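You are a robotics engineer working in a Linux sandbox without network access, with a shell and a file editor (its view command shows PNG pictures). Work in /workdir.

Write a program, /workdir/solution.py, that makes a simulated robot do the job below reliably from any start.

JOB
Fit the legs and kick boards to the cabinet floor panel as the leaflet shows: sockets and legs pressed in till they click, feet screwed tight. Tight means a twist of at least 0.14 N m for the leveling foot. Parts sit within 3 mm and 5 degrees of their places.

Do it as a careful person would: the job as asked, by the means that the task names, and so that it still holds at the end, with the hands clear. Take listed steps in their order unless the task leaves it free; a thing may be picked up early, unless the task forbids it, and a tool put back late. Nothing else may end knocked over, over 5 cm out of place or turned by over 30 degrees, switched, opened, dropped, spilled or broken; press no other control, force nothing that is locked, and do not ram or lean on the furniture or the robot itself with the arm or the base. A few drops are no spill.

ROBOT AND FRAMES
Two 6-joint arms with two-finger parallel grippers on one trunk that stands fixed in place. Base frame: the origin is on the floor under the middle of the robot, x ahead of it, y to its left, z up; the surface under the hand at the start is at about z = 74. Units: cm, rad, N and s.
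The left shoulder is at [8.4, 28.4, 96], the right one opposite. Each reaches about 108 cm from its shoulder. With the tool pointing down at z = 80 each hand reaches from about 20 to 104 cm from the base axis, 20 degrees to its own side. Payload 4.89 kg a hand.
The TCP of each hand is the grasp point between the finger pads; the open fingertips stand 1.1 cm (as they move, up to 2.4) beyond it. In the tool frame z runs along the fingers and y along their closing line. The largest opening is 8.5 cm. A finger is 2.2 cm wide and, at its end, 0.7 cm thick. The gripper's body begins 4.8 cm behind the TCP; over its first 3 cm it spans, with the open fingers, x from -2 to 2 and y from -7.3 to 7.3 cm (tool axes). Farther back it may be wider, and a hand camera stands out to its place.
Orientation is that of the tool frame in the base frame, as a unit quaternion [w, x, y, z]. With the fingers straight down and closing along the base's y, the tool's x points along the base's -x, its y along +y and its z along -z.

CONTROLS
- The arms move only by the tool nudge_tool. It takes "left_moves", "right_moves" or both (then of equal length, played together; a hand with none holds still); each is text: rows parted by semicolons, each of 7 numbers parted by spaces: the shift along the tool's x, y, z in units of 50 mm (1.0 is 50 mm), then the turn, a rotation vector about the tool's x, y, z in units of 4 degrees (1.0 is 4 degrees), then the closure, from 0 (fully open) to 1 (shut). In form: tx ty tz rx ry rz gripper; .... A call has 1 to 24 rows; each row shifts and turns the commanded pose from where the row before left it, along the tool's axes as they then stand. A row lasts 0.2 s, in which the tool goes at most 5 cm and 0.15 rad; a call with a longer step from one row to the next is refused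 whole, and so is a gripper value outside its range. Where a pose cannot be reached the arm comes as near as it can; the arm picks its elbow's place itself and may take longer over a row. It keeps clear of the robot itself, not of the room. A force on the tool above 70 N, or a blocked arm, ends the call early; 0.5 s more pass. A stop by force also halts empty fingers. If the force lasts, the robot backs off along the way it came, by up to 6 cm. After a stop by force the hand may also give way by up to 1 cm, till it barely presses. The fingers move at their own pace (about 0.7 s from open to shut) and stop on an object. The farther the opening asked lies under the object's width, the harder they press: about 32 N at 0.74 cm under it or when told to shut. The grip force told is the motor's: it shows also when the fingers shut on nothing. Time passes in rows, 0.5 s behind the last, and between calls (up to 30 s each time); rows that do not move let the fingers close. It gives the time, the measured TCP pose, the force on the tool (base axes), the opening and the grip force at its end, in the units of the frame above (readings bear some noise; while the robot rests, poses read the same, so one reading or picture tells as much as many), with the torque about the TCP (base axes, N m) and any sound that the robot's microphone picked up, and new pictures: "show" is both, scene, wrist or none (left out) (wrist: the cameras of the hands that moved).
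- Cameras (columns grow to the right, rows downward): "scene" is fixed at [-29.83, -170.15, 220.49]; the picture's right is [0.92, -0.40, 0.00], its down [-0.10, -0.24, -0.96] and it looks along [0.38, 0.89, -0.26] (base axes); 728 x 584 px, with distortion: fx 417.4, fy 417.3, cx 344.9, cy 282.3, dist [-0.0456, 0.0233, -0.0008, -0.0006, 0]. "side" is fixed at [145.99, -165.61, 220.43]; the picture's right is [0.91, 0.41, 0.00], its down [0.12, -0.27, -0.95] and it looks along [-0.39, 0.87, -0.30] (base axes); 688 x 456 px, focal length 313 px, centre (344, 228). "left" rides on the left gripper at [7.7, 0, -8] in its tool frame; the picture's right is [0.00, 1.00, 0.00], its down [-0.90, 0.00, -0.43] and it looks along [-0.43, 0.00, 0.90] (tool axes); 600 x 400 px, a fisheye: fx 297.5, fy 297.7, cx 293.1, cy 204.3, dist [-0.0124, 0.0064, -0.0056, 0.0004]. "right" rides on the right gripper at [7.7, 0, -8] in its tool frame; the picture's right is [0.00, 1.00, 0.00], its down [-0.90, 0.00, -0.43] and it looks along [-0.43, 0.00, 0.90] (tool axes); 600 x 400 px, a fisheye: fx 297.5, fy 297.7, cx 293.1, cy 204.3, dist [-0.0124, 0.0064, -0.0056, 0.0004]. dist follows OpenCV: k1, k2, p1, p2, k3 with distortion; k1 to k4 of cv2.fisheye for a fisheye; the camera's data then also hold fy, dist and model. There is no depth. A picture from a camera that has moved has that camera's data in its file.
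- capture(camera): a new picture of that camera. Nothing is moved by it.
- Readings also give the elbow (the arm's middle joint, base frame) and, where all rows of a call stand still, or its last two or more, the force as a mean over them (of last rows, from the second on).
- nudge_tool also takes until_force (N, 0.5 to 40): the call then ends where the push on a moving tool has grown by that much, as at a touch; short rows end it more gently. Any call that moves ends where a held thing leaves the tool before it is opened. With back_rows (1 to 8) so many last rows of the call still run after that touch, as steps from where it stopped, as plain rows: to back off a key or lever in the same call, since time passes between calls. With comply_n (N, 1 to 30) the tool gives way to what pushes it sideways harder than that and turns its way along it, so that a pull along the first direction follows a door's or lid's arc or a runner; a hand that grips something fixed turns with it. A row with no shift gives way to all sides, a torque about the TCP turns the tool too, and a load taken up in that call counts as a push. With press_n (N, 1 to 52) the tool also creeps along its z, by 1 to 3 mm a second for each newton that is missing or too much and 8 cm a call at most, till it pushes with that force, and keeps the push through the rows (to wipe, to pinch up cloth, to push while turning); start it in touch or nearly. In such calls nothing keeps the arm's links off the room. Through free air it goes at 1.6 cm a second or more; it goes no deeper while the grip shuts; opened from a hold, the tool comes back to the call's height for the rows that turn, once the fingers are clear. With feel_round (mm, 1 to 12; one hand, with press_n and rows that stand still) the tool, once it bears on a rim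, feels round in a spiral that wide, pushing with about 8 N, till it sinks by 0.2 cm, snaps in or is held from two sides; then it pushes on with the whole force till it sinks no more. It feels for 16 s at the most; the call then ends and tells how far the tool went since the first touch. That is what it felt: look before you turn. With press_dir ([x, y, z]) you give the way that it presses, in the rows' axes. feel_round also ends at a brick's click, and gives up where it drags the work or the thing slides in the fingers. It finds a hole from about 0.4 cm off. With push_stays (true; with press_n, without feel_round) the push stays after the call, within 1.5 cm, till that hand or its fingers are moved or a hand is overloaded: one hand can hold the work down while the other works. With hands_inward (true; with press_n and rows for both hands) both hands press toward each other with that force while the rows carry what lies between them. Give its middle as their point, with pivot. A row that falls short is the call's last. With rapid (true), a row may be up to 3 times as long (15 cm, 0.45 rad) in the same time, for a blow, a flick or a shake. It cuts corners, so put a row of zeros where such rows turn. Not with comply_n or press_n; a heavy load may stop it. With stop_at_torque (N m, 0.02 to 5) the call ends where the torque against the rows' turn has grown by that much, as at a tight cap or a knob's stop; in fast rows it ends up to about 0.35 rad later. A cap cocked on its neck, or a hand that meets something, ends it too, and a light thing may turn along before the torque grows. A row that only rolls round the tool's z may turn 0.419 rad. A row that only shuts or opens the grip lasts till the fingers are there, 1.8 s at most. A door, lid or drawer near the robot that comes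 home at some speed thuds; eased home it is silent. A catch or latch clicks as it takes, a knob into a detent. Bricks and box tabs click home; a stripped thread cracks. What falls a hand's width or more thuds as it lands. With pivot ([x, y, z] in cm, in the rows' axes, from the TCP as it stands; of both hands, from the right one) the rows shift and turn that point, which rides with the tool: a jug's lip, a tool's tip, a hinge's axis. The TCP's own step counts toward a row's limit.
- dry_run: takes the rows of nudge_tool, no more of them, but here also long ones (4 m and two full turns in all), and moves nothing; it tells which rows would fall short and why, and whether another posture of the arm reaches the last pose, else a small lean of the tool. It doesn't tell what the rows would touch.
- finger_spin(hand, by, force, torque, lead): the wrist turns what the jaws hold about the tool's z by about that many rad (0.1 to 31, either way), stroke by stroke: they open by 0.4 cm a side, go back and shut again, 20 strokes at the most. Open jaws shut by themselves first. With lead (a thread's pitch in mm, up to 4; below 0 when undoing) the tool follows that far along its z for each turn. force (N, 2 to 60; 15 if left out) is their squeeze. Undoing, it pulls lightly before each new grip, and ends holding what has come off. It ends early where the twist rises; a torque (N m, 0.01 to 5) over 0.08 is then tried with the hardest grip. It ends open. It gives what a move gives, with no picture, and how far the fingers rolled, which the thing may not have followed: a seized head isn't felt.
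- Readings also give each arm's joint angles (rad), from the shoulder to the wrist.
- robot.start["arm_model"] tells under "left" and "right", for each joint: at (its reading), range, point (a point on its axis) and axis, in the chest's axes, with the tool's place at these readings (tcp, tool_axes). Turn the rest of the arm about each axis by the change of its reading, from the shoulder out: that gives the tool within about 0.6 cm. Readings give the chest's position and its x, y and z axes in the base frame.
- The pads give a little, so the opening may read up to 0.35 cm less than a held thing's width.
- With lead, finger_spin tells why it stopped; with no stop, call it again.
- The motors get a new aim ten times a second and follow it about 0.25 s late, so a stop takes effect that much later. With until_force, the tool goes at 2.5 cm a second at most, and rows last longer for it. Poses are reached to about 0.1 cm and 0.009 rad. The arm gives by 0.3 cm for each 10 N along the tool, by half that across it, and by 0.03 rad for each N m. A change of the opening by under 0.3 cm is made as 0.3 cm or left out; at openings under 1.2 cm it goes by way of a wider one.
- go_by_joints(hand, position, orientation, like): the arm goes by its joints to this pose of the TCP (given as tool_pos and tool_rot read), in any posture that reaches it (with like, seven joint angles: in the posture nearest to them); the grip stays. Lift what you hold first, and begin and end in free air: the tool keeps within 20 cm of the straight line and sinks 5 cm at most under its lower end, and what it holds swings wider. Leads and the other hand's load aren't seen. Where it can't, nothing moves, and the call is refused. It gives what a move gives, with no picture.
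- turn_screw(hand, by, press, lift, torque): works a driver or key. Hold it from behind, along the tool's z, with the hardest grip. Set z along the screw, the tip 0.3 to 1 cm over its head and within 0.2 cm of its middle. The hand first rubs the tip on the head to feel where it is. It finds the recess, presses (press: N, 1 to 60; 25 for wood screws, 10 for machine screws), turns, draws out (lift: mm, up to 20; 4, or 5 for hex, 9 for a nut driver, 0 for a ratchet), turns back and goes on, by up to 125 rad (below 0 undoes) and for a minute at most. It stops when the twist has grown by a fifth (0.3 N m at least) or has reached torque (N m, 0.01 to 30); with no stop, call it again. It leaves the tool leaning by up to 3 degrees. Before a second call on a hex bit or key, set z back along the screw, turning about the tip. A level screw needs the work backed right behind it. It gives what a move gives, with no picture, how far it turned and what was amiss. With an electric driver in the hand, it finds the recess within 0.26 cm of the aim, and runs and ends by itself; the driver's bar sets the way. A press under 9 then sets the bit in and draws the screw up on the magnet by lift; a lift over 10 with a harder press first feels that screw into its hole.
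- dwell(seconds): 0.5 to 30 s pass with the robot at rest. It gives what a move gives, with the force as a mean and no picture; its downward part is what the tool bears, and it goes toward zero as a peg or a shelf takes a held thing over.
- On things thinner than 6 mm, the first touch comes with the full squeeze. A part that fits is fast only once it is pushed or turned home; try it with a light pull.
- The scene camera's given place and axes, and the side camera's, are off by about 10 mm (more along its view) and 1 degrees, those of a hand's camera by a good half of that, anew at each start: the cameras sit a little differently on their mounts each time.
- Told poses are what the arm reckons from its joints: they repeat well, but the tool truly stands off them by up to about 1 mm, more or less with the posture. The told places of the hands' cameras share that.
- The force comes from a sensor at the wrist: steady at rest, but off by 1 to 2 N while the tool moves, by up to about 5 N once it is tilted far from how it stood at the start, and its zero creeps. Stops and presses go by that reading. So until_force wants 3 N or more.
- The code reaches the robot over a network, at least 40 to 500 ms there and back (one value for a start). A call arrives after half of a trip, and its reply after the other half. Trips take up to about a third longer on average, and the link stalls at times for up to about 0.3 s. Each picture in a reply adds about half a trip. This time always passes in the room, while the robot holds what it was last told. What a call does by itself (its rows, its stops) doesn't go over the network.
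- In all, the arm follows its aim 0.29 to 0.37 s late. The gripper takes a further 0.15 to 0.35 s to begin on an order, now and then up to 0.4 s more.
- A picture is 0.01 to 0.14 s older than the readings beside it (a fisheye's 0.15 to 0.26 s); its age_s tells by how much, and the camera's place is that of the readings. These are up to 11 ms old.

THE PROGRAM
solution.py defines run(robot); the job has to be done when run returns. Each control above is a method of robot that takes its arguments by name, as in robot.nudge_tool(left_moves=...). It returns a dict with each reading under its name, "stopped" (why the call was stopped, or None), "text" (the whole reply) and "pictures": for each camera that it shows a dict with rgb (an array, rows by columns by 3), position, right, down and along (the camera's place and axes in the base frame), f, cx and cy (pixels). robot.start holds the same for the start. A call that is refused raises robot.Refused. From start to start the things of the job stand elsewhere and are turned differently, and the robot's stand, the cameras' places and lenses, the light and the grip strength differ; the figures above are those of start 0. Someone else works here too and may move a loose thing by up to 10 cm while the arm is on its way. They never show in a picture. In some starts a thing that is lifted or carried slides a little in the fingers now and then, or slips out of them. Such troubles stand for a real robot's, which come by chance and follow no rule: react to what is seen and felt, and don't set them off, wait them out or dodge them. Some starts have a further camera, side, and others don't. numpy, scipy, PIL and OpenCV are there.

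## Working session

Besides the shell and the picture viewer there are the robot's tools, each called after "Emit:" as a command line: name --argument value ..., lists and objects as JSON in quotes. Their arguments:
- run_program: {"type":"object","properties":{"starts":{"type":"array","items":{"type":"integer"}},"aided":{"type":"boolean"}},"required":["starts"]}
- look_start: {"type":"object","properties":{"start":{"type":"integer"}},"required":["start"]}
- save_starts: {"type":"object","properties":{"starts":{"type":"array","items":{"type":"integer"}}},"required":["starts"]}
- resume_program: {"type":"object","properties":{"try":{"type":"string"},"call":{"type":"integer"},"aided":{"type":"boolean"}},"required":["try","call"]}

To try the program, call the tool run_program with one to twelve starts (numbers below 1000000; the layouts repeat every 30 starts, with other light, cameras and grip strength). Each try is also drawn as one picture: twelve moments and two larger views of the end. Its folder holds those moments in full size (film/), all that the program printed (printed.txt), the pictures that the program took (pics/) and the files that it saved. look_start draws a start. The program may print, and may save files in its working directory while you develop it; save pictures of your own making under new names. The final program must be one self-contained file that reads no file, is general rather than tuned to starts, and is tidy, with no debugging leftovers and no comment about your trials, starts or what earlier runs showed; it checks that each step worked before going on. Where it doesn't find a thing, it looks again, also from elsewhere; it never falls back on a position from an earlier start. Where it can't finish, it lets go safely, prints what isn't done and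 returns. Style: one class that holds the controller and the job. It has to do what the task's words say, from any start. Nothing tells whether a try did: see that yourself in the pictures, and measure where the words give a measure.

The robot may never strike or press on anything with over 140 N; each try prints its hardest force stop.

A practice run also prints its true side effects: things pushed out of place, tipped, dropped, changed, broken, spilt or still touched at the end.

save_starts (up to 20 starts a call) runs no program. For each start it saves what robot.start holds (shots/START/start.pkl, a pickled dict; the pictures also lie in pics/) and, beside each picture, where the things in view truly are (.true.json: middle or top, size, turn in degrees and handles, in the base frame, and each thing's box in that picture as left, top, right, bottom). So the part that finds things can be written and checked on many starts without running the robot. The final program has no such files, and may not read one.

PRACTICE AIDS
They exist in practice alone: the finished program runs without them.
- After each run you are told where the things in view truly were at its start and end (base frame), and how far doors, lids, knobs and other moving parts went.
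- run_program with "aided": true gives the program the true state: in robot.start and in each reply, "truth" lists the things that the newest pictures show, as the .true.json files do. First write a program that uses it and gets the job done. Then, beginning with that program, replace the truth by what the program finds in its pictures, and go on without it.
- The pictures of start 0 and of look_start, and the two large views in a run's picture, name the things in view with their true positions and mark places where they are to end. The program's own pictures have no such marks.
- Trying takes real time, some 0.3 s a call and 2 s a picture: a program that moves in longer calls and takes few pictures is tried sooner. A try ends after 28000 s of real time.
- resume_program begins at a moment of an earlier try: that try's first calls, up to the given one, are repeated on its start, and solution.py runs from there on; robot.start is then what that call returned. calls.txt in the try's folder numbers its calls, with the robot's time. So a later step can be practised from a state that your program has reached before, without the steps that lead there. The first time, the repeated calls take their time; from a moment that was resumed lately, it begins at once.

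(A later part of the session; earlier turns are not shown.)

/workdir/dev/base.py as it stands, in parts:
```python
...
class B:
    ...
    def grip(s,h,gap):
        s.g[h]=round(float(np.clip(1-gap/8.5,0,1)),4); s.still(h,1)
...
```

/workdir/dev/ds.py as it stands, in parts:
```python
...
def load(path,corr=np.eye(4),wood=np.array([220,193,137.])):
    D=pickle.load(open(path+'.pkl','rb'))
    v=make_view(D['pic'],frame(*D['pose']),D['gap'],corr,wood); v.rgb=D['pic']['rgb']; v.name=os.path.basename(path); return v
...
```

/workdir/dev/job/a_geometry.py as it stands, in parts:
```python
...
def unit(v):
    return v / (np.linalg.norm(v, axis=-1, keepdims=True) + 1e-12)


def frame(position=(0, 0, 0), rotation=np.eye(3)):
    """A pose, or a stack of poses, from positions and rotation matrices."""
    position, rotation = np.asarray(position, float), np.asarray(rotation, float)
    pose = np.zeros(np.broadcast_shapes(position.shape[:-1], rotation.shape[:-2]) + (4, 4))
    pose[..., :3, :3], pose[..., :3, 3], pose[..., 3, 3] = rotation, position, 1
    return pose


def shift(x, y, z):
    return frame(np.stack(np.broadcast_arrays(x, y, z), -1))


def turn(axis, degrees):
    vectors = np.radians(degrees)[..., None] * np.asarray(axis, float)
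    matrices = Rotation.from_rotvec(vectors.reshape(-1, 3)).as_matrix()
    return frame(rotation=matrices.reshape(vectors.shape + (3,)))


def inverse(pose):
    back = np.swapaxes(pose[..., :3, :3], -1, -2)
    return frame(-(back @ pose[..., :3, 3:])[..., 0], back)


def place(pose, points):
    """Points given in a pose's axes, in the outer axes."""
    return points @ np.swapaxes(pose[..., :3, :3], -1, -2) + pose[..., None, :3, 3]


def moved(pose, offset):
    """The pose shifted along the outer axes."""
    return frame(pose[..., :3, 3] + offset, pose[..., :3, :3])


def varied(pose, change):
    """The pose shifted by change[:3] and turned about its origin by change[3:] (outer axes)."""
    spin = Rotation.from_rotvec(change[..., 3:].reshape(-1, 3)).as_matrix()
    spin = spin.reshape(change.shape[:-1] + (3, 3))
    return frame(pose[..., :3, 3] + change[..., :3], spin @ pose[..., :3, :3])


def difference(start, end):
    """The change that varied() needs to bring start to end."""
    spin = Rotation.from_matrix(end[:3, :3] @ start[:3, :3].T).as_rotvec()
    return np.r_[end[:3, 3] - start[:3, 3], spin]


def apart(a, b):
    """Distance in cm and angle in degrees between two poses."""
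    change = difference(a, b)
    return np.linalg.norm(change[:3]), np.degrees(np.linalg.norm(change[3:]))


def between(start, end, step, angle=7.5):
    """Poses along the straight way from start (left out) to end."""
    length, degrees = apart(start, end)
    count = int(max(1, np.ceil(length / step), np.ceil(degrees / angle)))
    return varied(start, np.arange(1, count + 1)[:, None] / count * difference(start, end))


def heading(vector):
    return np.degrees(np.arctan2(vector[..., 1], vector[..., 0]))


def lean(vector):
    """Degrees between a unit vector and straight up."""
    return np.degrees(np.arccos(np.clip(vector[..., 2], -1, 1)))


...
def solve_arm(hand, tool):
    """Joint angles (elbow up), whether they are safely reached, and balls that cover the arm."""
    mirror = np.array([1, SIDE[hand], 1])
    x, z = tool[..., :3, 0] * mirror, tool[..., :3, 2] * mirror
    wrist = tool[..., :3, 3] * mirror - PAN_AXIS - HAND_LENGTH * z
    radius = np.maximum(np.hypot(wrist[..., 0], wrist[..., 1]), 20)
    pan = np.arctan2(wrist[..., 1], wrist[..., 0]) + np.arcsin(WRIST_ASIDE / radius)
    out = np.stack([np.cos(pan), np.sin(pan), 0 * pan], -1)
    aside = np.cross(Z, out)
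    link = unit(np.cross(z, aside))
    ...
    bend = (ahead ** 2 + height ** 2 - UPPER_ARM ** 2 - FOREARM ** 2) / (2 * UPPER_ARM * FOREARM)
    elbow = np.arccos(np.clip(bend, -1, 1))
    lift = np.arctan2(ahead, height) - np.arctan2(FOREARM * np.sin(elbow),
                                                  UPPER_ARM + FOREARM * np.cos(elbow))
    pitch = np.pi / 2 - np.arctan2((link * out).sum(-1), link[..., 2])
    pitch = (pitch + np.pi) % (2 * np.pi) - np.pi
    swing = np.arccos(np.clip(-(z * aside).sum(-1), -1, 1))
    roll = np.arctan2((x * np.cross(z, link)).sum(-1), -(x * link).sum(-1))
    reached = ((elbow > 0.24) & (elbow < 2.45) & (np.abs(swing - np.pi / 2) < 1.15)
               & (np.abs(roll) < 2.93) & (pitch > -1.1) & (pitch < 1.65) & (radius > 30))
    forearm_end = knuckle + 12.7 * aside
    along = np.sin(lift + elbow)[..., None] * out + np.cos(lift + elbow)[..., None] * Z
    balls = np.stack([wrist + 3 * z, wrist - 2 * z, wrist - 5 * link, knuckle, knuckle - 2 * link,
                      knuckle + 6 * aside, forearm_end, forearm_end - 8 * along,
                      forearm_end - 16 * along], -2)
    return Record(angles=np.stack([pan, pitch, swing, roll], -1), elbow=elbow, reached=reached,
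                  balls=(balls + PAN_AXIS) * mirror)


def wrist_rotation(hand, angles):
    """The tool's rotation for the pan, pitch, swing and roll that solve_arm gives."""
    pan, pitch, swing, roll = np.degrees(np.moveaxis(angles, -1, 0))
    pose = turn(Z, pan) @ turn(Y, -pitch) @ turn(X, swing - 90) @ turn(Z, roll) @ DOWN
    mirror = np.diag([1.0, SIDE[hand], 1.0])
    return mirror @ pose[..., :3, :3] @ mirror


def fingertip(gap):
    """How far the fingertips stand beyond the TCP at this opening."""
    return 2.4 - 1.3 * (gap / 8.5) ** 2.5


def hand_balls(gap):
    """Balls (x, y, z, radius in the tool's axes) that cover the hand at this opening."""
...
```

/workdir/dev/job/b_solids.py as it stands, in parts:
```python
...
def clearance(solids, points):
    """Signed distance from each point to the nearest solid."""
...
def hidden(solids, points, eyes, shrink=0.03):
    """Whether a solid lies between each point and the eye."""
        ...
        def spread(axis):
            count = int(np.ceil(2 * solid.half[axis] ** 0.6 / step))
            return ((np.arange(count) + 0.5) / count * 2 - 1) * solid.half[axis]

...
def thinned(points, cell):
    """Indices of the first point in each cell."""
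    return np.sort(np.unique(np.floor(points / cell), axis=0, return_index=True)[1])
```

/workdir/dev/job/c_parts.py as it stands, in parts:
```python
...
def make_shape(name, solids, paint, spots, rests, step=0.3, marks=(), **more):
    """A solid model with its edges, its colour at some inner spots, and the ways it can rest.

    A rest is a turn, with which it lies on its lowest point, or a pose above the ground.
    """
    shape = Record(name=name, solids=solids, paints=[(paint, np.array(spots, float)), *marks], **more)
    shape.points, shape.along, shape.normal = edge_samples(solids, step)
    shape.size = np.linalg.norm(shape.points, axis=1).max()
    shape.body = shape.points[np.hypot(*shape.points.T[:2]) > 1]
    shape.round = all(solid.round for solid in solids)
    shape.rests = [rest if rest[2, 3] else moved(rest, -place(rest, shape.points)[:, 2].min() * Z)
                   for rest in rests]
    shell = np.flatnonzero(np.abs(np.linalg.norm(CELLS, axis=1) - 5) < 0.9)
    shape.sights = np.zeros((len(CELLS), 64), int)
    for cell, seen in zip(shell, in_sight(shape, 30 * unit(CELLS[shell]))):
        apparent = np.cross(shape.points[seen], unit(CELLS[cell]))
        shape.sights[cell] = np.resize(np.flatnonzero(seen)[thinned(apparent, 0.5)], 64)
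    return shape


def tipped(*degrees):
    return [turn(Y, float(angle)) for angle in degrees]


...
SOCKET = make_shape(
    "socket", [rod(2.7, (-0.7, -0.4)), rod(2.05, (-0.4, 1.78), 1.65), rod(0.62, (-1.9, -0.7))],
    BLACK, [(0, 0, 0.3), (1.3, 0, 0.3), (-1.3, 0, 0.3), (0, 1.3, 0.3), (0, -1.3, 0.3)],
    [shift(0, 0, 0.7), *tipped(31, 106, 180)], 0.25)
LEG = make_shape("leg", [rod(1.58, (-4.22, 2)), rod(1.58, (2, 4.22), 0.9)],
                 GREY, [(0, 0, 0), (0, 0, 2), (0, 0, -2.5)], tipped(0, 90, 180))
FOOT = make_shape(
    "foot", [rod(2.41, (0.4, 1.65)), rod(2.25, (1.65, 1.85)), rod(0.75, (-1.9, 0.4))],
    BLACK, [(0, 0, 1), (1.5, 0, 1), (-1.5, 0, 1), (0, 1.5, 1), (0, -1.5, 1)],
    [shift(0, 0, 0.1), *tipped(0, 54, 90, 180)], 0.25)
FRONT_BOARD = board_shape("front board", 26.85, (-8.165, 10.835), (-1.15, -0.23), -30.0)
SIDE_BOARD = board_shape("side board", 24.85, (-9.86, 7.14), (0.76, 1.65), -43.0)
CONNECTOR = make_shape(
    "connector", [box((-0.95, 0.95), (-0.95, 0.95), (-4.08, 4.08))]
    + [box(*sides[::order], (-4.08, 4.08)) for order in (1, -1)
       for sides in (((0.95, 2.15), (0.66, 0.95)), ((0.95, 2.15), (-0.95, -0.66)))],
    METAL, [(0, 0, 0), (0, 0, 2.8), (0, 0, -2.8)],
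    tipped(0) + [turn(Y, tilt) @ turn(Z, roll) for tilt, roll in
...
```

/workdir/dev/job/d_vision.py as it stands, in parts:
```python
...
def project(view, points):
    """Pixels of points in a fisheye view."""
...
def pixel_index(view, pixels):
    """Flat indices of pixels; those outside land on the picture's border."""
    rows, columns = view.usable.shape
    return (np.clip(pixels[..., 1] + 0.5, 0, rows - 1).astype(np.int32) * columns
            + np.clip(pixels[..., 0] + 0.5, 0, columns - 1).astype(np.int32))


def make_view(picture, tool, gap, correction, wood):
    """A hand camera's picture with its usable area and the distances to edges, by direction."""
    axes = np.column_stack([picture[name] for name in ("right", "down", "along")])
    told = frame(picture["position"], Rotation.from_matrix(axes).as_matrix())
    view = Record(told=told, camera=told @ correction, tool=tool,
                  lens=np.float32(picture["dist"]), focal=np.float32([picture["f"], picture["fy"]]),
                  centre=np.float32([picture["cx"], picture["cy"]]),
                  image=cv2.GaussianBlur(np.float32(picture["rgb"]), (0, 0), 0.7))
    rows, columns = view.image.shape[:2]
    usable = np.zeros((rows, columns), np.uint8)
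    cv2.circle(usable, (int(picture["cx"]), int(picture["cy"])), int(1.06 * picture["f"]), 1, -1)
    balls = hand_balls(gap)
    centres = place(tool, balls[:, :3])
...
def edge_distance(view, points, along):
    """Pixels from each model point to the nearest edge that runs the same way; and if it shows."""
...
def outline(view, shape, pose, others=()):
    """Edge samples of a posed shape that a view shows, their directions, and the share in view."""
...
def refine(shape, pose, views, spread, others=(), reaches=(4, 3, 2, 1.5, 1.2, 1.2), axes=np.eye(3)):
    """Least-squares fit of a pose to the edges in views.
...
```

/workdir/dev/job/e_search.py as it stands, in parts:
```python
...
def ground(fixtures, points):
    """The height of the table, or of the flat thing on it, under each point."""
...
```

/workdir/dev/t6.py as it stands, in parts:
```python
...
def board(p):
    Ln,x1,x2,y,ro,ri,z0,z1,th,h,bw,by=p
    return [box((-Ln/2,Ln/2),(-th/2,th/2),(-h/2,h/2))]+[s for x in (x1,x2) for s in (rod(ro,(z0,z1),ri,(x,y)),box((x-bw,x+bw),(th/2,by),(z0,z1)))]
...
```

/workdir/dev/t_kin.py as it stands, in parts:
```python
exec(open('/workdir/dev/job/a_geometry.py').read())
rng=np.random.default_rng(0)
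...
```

View /workdir/view/a.png

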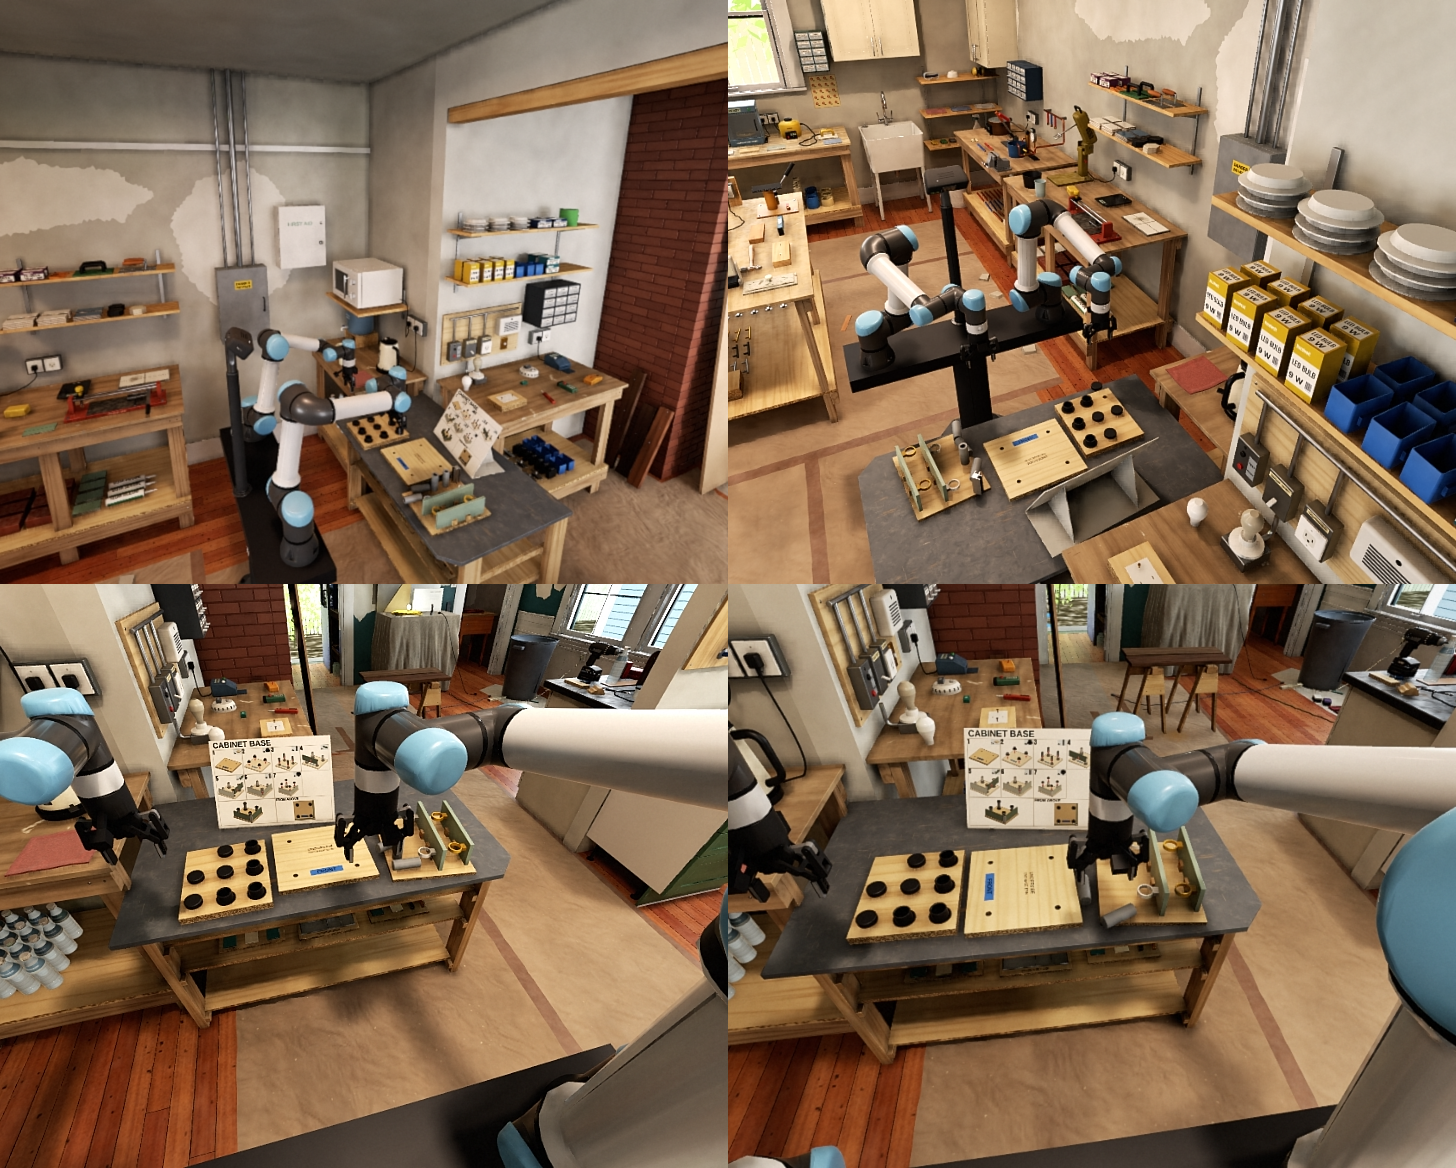

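```bash
cd /workdir
python3 - <<'E'
p='dev/job/a_geometry.py'; s=open(p).read()
s=s.replace('''    """Joint angles (elbow up), whether they are safely reached, and balls that cover the arm."""''','''    """Wrist angles (elbow up), the joints' least slack in rad, and centres of balls on the arm."""''')
s=s.replace('''    reached = ((elbow > 0.24) & (elbow < 2.45) & (np.abs(swing - np.pi / 2) < 1.15)
               & (np.abs(roll) < 2.93) & (pitch > -1.1) & (pitch < 1.65) & (radius > 30))
''','''    slack = np.min([elbow - 0.24, 2.45 - elbow, 1.15 - np.abs(swing - np.pi / 2),
                    2.95 - np.abs(roll), pitch + 1.1, 1.65 - pitch, radius / 30 - 1], 0)
''')
s=s.replace('''-1), elbow=elbow, reached=reached,
                  balls''','''-1), slack=slack,
                  balls''')
s=s.replace('''def between(start, end, step, angle=7.5):
    """Poses along the straight way from start (left out) to end."""
    length, degrees = apart(start, end)
    count = int(max(1, np.ceil(length / step), np.ceil(degrees / angle)))
    return varied(start, np.arange(1, count + 1)[:, None] / count * difference(start, end))
''','''def between(start, end, step, angle=7.5):
    """Poses along the straight way from start (left out) to end."""
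    length, degrees = apart(start, end)
    count = int(max(1, np.ceil(length / step), np.ceil(degrees / angle)))
    return varied(start, np.arange(1, count + 1)[:, None] / count * difference(start, end))


def raised(pose, height):
    return moved(pose, np.multiply.outer(height, Z))
''')
open(p,'w').write(s)

p='dev/job/d_vision.py'; s=open(p).read()
s=s.replace("view = Record(told=told, camera=told @ correction, tool=tool,","view = Record(shot=(picture, tool, gap), told=told, camera=told @ correction,")
s+='''

def hunt(shape, pose, views, spread, others=(), axes=np.eye(3)):
    """Like refine, but first tries many poses within the spread, in case the thing has shifted."""
    outlines = [(view, *outline(view, shape, pose, others)[:2]) for view in views]
    outlines = [(view, place(inverse(pose), points[:120]), along[:120] @ pose[:3, :3])
                for view, points, along in outlines if len(points) > 5]

    def rate(poses, slack):
        scores = np.zeros(len(poses))
        for view, points, along in outlines:
            miss, usable = edge_distance(view, place(poses, points), along @ poses[:, :3, :3].swapaxes(1, 2))
            scores += (usable / (1 + (miss / slack) ** 2)).sum(1)
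        return scores

    random, poses = np.random.default_rng(0), pose[None]
    for scale, slack in ((1, 4), (0.35, 2.5), (0.12, 1.5)):
        changes = random.normal(size=(len(poses), 600 // len(poses), 6)) * scale
        changes = changes * np.r_[spread[:3], np.radians(spread[3:])] @ np.kron(np.eye(2), axes).T
        tried = varied(poses[:, None], changes).reshape(-1, 4, 4)
        poses = tried[np.argsort(-rate(tried, slack))[:10]]
    near = refine(shape, pose, views, spread, others, axes=axes)
    far = refine(shape, poses[0], views, spread, others, (2, 1.5, 1.2, 1.2), axes)
    scores = rate(np.array([near, far]), 1.5)
    return far if scores[1] > 1.08 * scores[0] else near


def find_hole(view, point):
    """The pixel of the dark round hole near a point of the panel's top, or None."""
    cell, half = 0.04, 3.0
    across = np.arange(-half, half, cell)
    grid = point + np.stack([*np.meshgrid(across, across), np.zeros((len(across),) * 2)], -1)
    patch = cv2.remap(view.image[..., 0], np.float32(project(view, grid)), None, cv2.INTER_LINEAR)
    _, _, stats, centres = cv2.connectedComponentsWithStats(np.uint8(patch < 0.55 * np.median(patch)))
    holes = [centre for (_, _, width, height, area), centre in zip(stats[1:], centres[1:])
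             if 0.8 < area * cell ** 2 < 2.5 and abs(width - height) < 8 and area > 0.7 * width * height]
    if len(holes) != 1 or np.linalg.norm(view.camera[:3, 3] - point) > 48:
        return None
    pixel = project(view, point + [*(holes[0] * cell - half), 0])
    return pixel if view.usable.flat[pixel_index(view, pixel)] else None


def calibrate(views, panel):
    """A camera's offset on its mount and the panel's pose, from the holes; None if they are too few."""
    sightings = [(view, number, find_hole(view, point))
                 for view in views for number, point in enumerate(place(panel, HOLES))]
    sightings = [sighting for sighting in sightings if sighting[2] is not None]
    if len(sightings) < 8:
        return None

    def poses(change):
        return varied(np.eye(4), change[:6]), varied(panel, np.r_[change[6:9], 0, 0, change[9]])

    def misses(change):
        correction, pose = poses(change)
        holes = place(pose, HOLES)
        pixels = [project(Record(**{**vars(view), "camera": view.told @ correction}), holes[number]) - pixel
                  for view, number, pixel in sightings]
        return np.r_[np.concatenate(pixels), (pose[2, 3] - PANEL.rests[0][2, 3] - TABLE) / 0.1]

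    def slopes(change):
        return np.stack([misses(change + step) - misses(change - step) for step in np.eye(10) / 2000], 1) * 1000

    fit = least_squares(misses, np.zeros(10), slopes, loss="soft_l1", f_scale=0.5)
    return poses(fit.x) if np.percentile(np.abs(fit.fun), 85) < 0.5 else None


def wood_colour(views, panel):
    points = place(panel, PANEL.paints[0][1])
    indices = [pixel_index(view, project(view, points)) for view in views]
    return np.median(np.concatenate([view.image.reshape(-1, 3)[index[view.usable.flat[index]]]
                                     for view, index in zip(views, indices)]), 0)
'''
open(p,'w').write(s)
E
grep -n "wood" dev/*.py | head; python3 - <<'E'
import pickle,glob
for f in sorted(glob.glob('/workdir/dev/cal/[0-9]*.pkl')):
    C=pickle.load(open(f,'rb')); print(f[-7:],C.get('woodr'),C.get('woodl'))
E
cat runs/009_start22/calls.txt | head -30; grep -h heard -r runs/00[89]*/printed.txt | head -5
```

```text
dev/ds.py:6:def load(path,corr=np.eye(4),wood=np.array([220,193,137.])):
dev/ds.py:8:    v=make_view(D['pic'],frame(*D['pose']),D['gap'],corr,wood); v.rgb=D['pic']['rgb']; v.name=os.path.basename(path); return v
dev/ds.py:16:    return [load(f'{DIRS[s]}/{h}{i}',C[h],C.get('wood'+h,np.array([220,193,137.]))) for h,n in (('r',8),('l',5)) for i in range(n)]
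dev/t10.py:9:        W=[v for v in V if v.name[0]==h]; wood=np.median(np.concatenate([col(v,place(pan,g)) for v in W]),0)
dev/t10.py:11:        if s in (1,2,5,10,13,17): print(s,h,wood,np.array(per).round())
dev/t10.py:13:            def add(n,P): rows.setdefault(n,[]).append(np.log((col(v,np.array(P))+4)/(wood+4)))
dev/t10.py:14:            add('wood',place(pan,g)); add('tape',place(pan,np.array([[-8.5,y,.9] for y in (-4,4)]))); add('table',place(pan,np.array([[x,y,-.9] for x in (-16,16.5) for y in (-8,0,8)])))
dev/t11.py:6:        C['wood'+h]=np.median(np.concatenate([v.image.reshape(-1,3)[i[v.usable.flat[i]]] for v in V if v.name[0]==h for i in [pixel_index(v,project(v,g))]]),0)
l/0.pkl None None
l/1.pkl [225.9739  195.3082  138.56113] [247.66422 218.2785  162.93678]
/10.pkl [198.28517 174.43555 126.88638] [204.40433 190.0311  149.41852]
/11.pkl [237.05983 201.60663 134.5567 ] [203.04883 186.0044  132.7092 ]
/12.pkl [207.63297 175.5869  113.20185] [223.85883 192.53033 132.15836]
/13.pkl [211.2146  181.33366 123.0637 ] [230.86382 203.61655 143.97603]
/15.pkl [205.39767 186.04733 128.503  ] [208.00351 181.4097  132.51772]
/17.pkl [229.19408 201.12566 135.53702] [245.05144 218.43701 162.67395]
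/18.pkl [250.17107 220.17502 155.21922] [234.23236 215.75713 161.75682]
l/2.pkl [213.86148 188.93924 129.95255] [198.12247 174.80191 121.56269]
l/3.pkl [184.86035  151.4158    94.965355] [210.39545 172.53778 113.83074]
l/5.pkl [217.01338  182.65201  123.575165] [235.42761 207.73886 151.3916 ]
l/6.pkl [207.53566  181.24596  119.071014] [219.8932 200.7079 148.154 ]
l/7.pkl [183.67377 154.55444 106.35305] [195.95285 164.03026 114.72091]
l/9.pkl [223.5873  185.45221 119.47052] [237.19533 202.23358 141.44373]
1 1.5 s nudge_tool
2 4.3 s nudge_tool
3 4.4 s capture
4 6.7 s nudge_tool
5 6.8 s capture
6 9.1 s nudge_tool
7 9.2 s capture
8 11.5 s nudge_tool
9 11.6 s capture
10 17.0 s nudge_tool
11 17.0 s capture
12 19.4 s nudge_tool
13 19.4 s capture
14 23.1 s nudge_tool
15 23.2 s capture
16 24.6 s nudge_tool
17 24.6 s capture
18 26.5 s nudge_tool
19 26.6 s capture
20 29.3 s nudge_tool
21 29.4 s capture
22 33.5 s nudge_tool
23 33.6 s capture
24 38.6 s nudge_tool
25 38.6 s capture
26 41.8 s nudge_tool
27 44.6 s nudge_tool
28 46.3 s nudge_tool
29 48.1 s nudge_tool
30 49.6 s nudge_tool
move err 1.18 0.51 right t 54.3 p [71.11, 1.0, 78.68] F [-4.7, -1.3, 23.1] T [0.08, 0.29, 0.01] gap 4.1 38.9  ['head pan, tilt: [-0.126, 0.798]', 'heard: snap']
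sock right t 54.3 p [71.11, 1.0, 78.68] F [-4.7, -1.3, 23.1] T [0.08, 0.29, 0.01] gap 4.1 38.9  ['head pan, tilt: [-0.126, 0.798]', 'heard: snap']
move err 1.30 0.34 right t 87.0 p [88.11, -18.09, 78.8] F [-0.1, -0.7, 1.6] T [0.09, -0.04, 0.0] gap 4.1 39.1 stopped in row 10 (right hand): the force on the tool changed by as much as was asked; the commanded pose now lies on the row's line, as far along as the tool got ['head pan, tilt: [-0.126, 0.798]', 'heard: snap', "stopped in row 10 (right hand): the force on the tool changed by as much as was asked; the commanded pose now lies on the row's line, as far along as the tool got"]
sock right t 87.0 p [88.11, -18.09, 78.8] F [-0.1, -0.7, 1.6] T [0.09, -0.04, 0.0] gap 4.1 39.1 stopped in row 10 (right hand): the force on the tool changed by as much as was asked; the commanded pose now lies on the row's line, as far along as the tool got ['head pan, tilt: [-0.126, 0.798]', 'heard: snap', "stopped in row 10 (right hand): the force on the tool changed by as much as was asked; the commanded pose now lies on the row's line, as far along as the tool got"]
move err 1.07 0.28 right t 104.2 p [71.17, 0.99, 83.56] F [0.7, 0.0, 1.4] T [0.14, 0.07, 0.03] gap 3.2 38.8 stopped in row 14 (right hand): the force on the tool changed by as much as was asked; the commanded pose now lies on the row's line, as far along as the tool got ['head pan, tilt: [-0.126, 0.798]', 'heard: snap', "stopped in row 14 (right hand): the force on the tool changed by as much as was asked; the commanded pose now lies on the row's line, as far along as the tool got"]
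```

```bash
cd /workdir; python3 - <<'E'
p='dev/job/c_parts.py'; s=open(p).read()
s=s.replace("[shift(0, 0, 0.7), *tipped(31, 106, 180)], 0.25)","[*tipped(31, 106, 180), shift(0, 0, 0.7)], 0.25)")
s=s.replace("[shift(0, 0, 0.1), *tipped(0, 54, 90, 180)], 0.25)","[*tipped(54, 90, 0, 180), shift(0, 0, 0.1)], 0.25)")
s=s.replace("""    A rest is a turn, with which it lies on its lowest point, or a pose above the ground.
""","""    A rest is a turn, with which it lies on its lowest point, or a pose above the ground.
    The first two rests are those in which it may be put down.
""")
s=s.replace("""    shape.rests = [rest""","""    shape.twins = turn(Z, np.arange(0, 360, 15.0) if shape.round else np.zeros(1))
    shape.rests = [rest""")
s+='''CONNECTOR.twins = turn(unit(X + Y), np.array([0.0, 180.0]))
'''
open(p,'w').write(s)
E
cat > dev/job/f_plan.py <<'E'


# --------------------------------------------------------------------------------- grasps

CAMERA, CAMERA_AIM = np.array([7.7, 0, -8]), unit(np.array([-0.22, 0, 0.975]))
LEANS = [sign * float(angle) for angle in (10, 20, 30, 40, 50, 60, 70, 90, 110, 135) for sign in (1, -1)] + [0.0]
ARM_RADIUS, STAND_OFF, LIFT = 6.5, 7.0, 4.0
NO_LOAD = np.zeros((0, 4))


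def ball_room(solids, centres, radii):
    """The least distance (up to 3 cm) of each row of balls from the solids."""
    room = np.full(centres.shape[:-1], 3.0)
    radii = np.broadcast_to(radii, room.shape)
    low, high = (bound(centres.reshape(-1, 3), 0) for bound in (np.min, np.max))
    for solid in solids:
        middle, extent = solid.pose[:3, 3], np.abs(solid.pose[:3, :3]) @ solid.half + 3
        if (np.abs(np.clip(middle, low, high) - middle) < extent + ARM_RADIUS).all():
            near = np.logical_and.reduce([np.abs(centres[..., i] - middle[i]) < radii + extent[i] for i in range(3)])
            room[near] = np.minimum(room[near], clearance([solid], centres[near]) - radii[near])
    return room.min(-1)


def make_grips(shape, contacts, depths):
    """Tool poses in a shape's axes that grip it, at all leans about the closing line.

    A contact is a pose between the pads (y along the closing line), the width there, and the
    cost of fitting the part from that grip. A depth is how far the fingertips reach past it.
    """
    grips = []
    for (contact, width, unhandy), depth, tilt in product(contacts, depths, LEANS):
        pose = contact @ turn(Y, tilt) @ DOWN @ shift(0, 0, depth - fingertip(width))
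        balls = hand_balls(width + 0.5)
        centres = place(pose @ shift(0, 0, -np.array([0, 1.5, 3])), balls[:, :3])
        if ball_room(shape.solids, centres, balls[:, 3] + 0.5 * (balls[:, 3] > 1)).min() > 0.1:
            camera_aside = np.hypot(*(place(pose, CAMERA[None])[0] - contact[:3, 3])[:2])
            grips.append((pose, width, 0.8 * (max(depths) - depth), unhandy + 3 * np.exp(-(camera_aside / 4) ** 2)))
    return Record(**dict(zip(("poses", "widths", "shallow", "unhandy"), map(np.array, zip(*grips)))))


def both_ways(contacts):
    return [(pose @ turn(Z, flip), *rest) for pose, *rest in contacts for flip in (0.0, 180.0)]


def board_grips(board):
    middle = board.rings[:, 0].mean()
    edge = [(shift(middle, 0, 2.2) @ turn(Z, flip) @ shift(-aside, 0, 0), 1.2, unhandy)
            for flip in (0.0, 180.0) for aside, unhandy in ((2, 0), (0, 0.5))]
    rings = both_ways([(frame(ring + 0.45 * Z) @ turn(Z, 90.0), 4.1, np.inf) for ring in board.rings])
    return make_grips(board, edge + rings, (1.2,))


SOCKET.grips = make_grips(SOCKET, [(shift(0, 0, 1.1), 4.1, 0)], (0.6, 0.9, 1.2))
FOOT.grips = make_grips(FOOT, [(shift(0, 0, 1.1), 4.82, 0)], (0.3, 0.6, 0.9))
LEG.grips = make_grips(LEG, [(shift(0, 0, 2.4), 3.16, 0), (shift(0, 0, 0.5), 3.16, 0.3)], (0.7, 1.1, 1.8))
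FRONT_BOARD.grips, SIDE_BOARD.grips = board_grips(FRONT_BOARD), board_grips(SIDE_BOARD)
CONNECTOR.grips = make_grips(CONNECTOR, both_ways(
    [(shift(0, 0.6, 2.6), 3.1, 0), (shift(0.8, 0.6, 2.6), 3.1, 1),
     (shift(0.6, 0, 2.6) @ turn(Z, 90.0), 3.1, 0), (shift(0.6, 0.8, 2.6) @ turn(Z, 90.0), 3.1, 1),
     (shift(0.6, 0.6, 2.6) @ turn(Z, 45.0), 4.38, 4)]), (0.5, 1.0))


def load_balls(held):
    """Small balls, in the tool's axes, on the edges of what the hand holds."""
    points = place(held.pose, held.shape.points[thinned(held.shape.points, 1.2)])
    return np.c_[points, np.full(len(points), 0.2)]


def nearest_twin(shape, goal, pose):
    """The pose that is the same as the goal for this shape, and takes the least turning."""
    if shape.round:
        axis = np.cross(pose[:3, 2], goal[:3, 2])
        angle = np.degrees(np.arctan2(np.linalg.norm(axis), pose[:3, 2] @ goal[:3, 2]))
        return frame(goal[:3, 3], (turn(unit(axis), angle) @ pose)[:3, :3])
    return min(goal @ shape.twins, key=lambda twin: apart(twin, pose)[1])


# ------------------------------------------------------------------------------- planning

GIVE = np.array([0.015, 0.015, 0.03])
VIEW_TURNS = (turn(turn(Z, np.arange(0, 360, 15.0))[:, None, :3, 1], np.arange(0, 55, 9.0))[:, :, None]
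              @ LEG.twins @ DOWN).reshape(-1, 4, 4)


def pressing(tool, force):
    """The pose to command so that the springy arm bears straight down with this force at tool."""
    return moved(tool, tool[..., :3, :3] @ (GIVE * tool[2, :3]) * -force)


def leeway(hand, tools, gap, scene, load=NO_LOAD):
    """For each tool pose: the room to the ground, the room to other things, and the joints' slack."""
    arm, balls = solve_arm(hand, tools), np.r_[hand_balls(gap), load]
    centres = np.concatenate([place(tools, balls[:, :3]), arm.balls], -2)
    radii = np.r_[balls[:, 3] + 0.4 * (balls[:, 3] > 1), np.full(arm.balls.shape[-2], ARM_RADIUS)]
    return np.stack([ball_room(scene.ground, centres, radii), ball_room(scene.things, centres, radii),
                     arm.slack], -1)


def posture_costs(hand, tools):
    """A cost for leaning the tool; infinite where it is out of reach."""
    tilt = lean(-tools[..., :3, 2])
    return np.where((solve_arm(hand, tools).slack > 0.05) & (tilt < 72), (tilt / 32) ** 2, np.inf)


def handling_costs(hand, tools, width, opening, rise, scene):
    """A cost for taking or leaving a thing at each tool pose, where it rises or sinks so far."""
    costs = posture_costs(hand, tools)
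    good = np.isfinite(costs)
    if good.any():
        empty = tools[good, None] @ shift(0, 0, -np.array([0, 1.5, 3.5, STAND_OFF]))
        laden = raised(tools[good, None], np.array([0, 1.5, rise / 2, rise]))
        ground_room, room, slack = np.minimum(leeway(hand, empty, opening, scene).min(1),
                                              leeway(hand, laden, width, scene).min(1)).T
        narrow = 6 * np.maximum(0.9 - room, 0) ** 2 + 25 * np.maximum(0.3 - slack, 0) ** 2
        costs[good] += np.where((ground_room > 0.08) & (room > 0.15) & (slack > 0.05), narrow, np.inf)
    return costs


def roll_costs(hand, before, after):
    """A small cost for the wrist's roll between each pair of tool poses."""
    rolls = [solve_arm(hand, tools).angles[:, 3] for tools in (before, after)]
    return 0.08 * np.abs(rolls[0][:, None] - rolls[1])


def least_costs(hand, shape, poses):
    """For each pose of a shape and each of its grips, the least cost of the arm's posture."""
    return posture_costs(hand, (poses[:, None] @ shape.twins)[:, :, None] @ shape.grips.poses).min(1)


def plan_transfer(hand, now, thing, target, scene, margin, limit):
    """The cheapest grip, with the tool poses for taking a thing and leaving it at one of the
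    target's poses; None if all cost more than the limit."""
    shape, grips, best = thing.shape, thing.shape.grips, None
    grip_costs = grips.shallow + (grips.unhandy if target.final else 0)
    bounds = (grip_costs + least_costs(hand, shape, thing.pose[None])[0]
              + (least_costs(hand, shape, target.poses) + target.costs[:, None]).min(0))
    goals = (target.poses[:, None] @ shape.twins).reshape(-1, 4, 4)
    for index in np.argsort(bounds):
        if bounds[index] > limit - 0.2:
            break
        picks, puts = thing.pose @ shape.twins @ grips.poses[index], goals @ grips.poses[index]
        sizes = grips.widths[index], grips.widths[index] + margin
        pick_costs = handling_costs(hand, picks, *sizes, LIFT, scene) + roll_costs(hand, now[None], picks)[0]
        if pick_costs.min() + grip_costs[index] < limit:
            put_costs = handling_costs(hand, puts, *sizes, target.rise, scene)
            if shape is FOOT and target.final:
                put_costs += 12 / max(np.isfinite(put_costs).sum(), 0.5)
            costs = (grip_costs[index] + pick_costs[:, None] + roll_costs(hand, picks, puts)
                     + put_costs + np.repeat(target.costs, len(shape.twins)))
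            pick, put = np.unravel_index(costs.argmin(), costs.shape)
            if costs[pick, put] < limit:
                limit = costs[pick, put]
                best = Record(hand=hand, thing=thing, cost=limit, pick=picks[pick], goal=goals[put],
                              width=sizes[0], opening=sizes[1], final=target.final)
    return best


def resting_places(shape, fixtures, scene):
    """Poses in which a shape can be put down on the panel or the rack, clear of other things."""
    spots = {"panel": product((0, 5), (0, -4, 4)), "rack": product((0, -9, 9), (4, 9))}
    poses = []
    for fixture, rest in product(fixtures, shape.rests[:2]):
        half = fixture.shape.solids[0].half
        yaws = np.zeros(1) if shape.round and rest[2, 2] > 0.99 else np.arange(0, 360, 45.0)
        for x, y in spots.get(fixture.shape.name, ()):
            placed = shift(x, y, half[2]) @ turn(Z, yaws) @ rest
            points = place(placed, shape.body[:120])
            supported = ((np.abs(points[..., :2]) < half[:2]).all(-1) | (points[..., 2] > half[2] + 2)).all(-1)
            free = ball_room(scene.things, place(fixture.pose, points), 0) > 1.2
            poses += list(fixture.pose @ placed[supported & free])
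        spots = {name: list(values) for name, values in spots.items()}
    return np.array(poses).reshape(-1, 4, 4)


def sweep(hand, start, end):
    """Poses along a straight line, with the wrist's angles changing evenly."""
    angles = solve_arm(hand, np.array([start, end])).angles

    def poses(count):
        share = np.linspace(0, 1, count + 1)[:, None]
        return frame(start[:3, 3] + share * (end - start)[:3, 3],
                     wrist_rotation(hand, angles[0] + share * (angles[1] - angles[0])))

    probe = poses(8)
    length, degrees = 8 * np.max([apart(*pair) for pair in zip(probe, probe[1:])], 0)
    return poses(int(np.ceil(max(length / 4, degrees / 7.6, 1))))[1:]


def plan_route(hand, start, end, gap, scene, load):
    """Three stretches (up, across, down) that lead from start to end clear of everything, or None."""
    wanted = np.array([1.0, 1.3, 0.0])
    at_ends = np.minimum(leeway(hand, np.array([start, end]), gap, scene, load) - [0.15, 0.15, 0.02], wanted)
    axis = PAN_AXIS[:2] * [1, SIDE[hand]]
    for rise, radius in sorted(product((0, 2.5, 5, 8, 12, 17, 24), (120, 92, 84, 76, 66)),
                               key=lambda pair: pair[0] + max(100 - pair[1], 0) / 2):
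        corners = []
        for pose in (start, end):
            out = pose[:2, 3] - axis
            height = max(pose[2, 3], min(start[2, 3], end[2, 3]) + rise)
            corners.append(frame([*(axis + out * min(1, radius / np.linalg.norm(out))), height], pose[:3, :3]))
        stretches = between(start, corners[0], 2), sweep(hand, *corners), between(corners[1], end, 2)
        if all((leeway(hand, poses, gap, scene, load) >= least).all()
               for poses, least in zip(stretches, (at_ends[0], np.r_[wanted[:2], at_ends[:, 2].min()], at_ends[1]))):
            return stretches
    return None


def plan_view(hand, target, distance, azimuth, slant, lowest, gap, scene, load):
    """The tool pose, no lower than lowest, that best shows a point from about that direction."""
    wish = turn(Z, float(azimuth))
    back = -VIEW_TURNS[:, :3, :3] @ CAMERA_AIM
    tools = moved(VIEW_TURNS, target + distance * back - VIEW_TURNS[:, :3, :3] @ CAMERA)
    tools = moved(tools, back * (np.maximum(lowest - tools[:, 2, 3], 0) / back[:, 2])[:, None])
    off = np.degrees(np.arccos(np.clip(back @ (wish @ turn(Y, float(slant)))[:3, 2], -1, 1)))
    costs = ((off / 10) ** 2 + 3 * (1 - tools[:, :3, 0] @ wish[:3, 0]) + posture_costs(hand, tools) / 2
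             + 20 * hidden(scene.things, target + 3 * back, target + distance * back))
    for batch in np.array_split(np.argsort(costs)[:np.isfinite(costs).sum()], 30):
        if len(batch):
            free = (leeway(hand, tools[batch], gap, scene, load) > [2, 2, 0.12]).all(-1)
            if free.any():
                return tools[batch][free][0]
    return None
E
python3 - <<'E'
p='/workdir/dev/job/f_plan.py'; s=open(p).read()
s=s.replace('''{"panel": product((0, 5), (0, -4, 4)), "rack": product((0, -9, 9), (4, 9))}''','''{"panel": list(product((0, 5), (0, -4, 4))), "rack": list(product((0, -9, 9), (4, 9)))}''')
s=s.replace('''        spots = {name: list(values) for name, values in spots.items()}
''','')
open(p,'w').write(s)
E
sed -i 's/\[a-e\]_\*/[a-f]_*/' dev/ds.py; export OMP_NUM_THREADS=1; time python3 -c "
exec(open('dev/ds.py').read())
for s in (SOCKET,FOOT,LEG,FRONT_BOARD,SIDE_BOARD,CONNECTOR): print(s.name,len(s.grips.widths),np.unique(s.grips.widths,return_counts=True),len(s.points))
print(VIEW_TURNS.shape)"
```

```text
socket 43 (array([4.1]), array([43])) 1107
foot 63 (array([4.82]), array([63])) 1106
leg 126 (array([3.16]), array([126])) 1140
front board 82 (array([1.2, 4.1]), array([34, 48])) 970
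side board 82 (array([1.2, 4.1]), array([34, 48])) 966
connector 420 (array([3.1 , 4.38]), array([336,  84])) 296
(4032, 4, 4)
real	0m4.544s
user	0m3.772s
sys	0m0.403s
```

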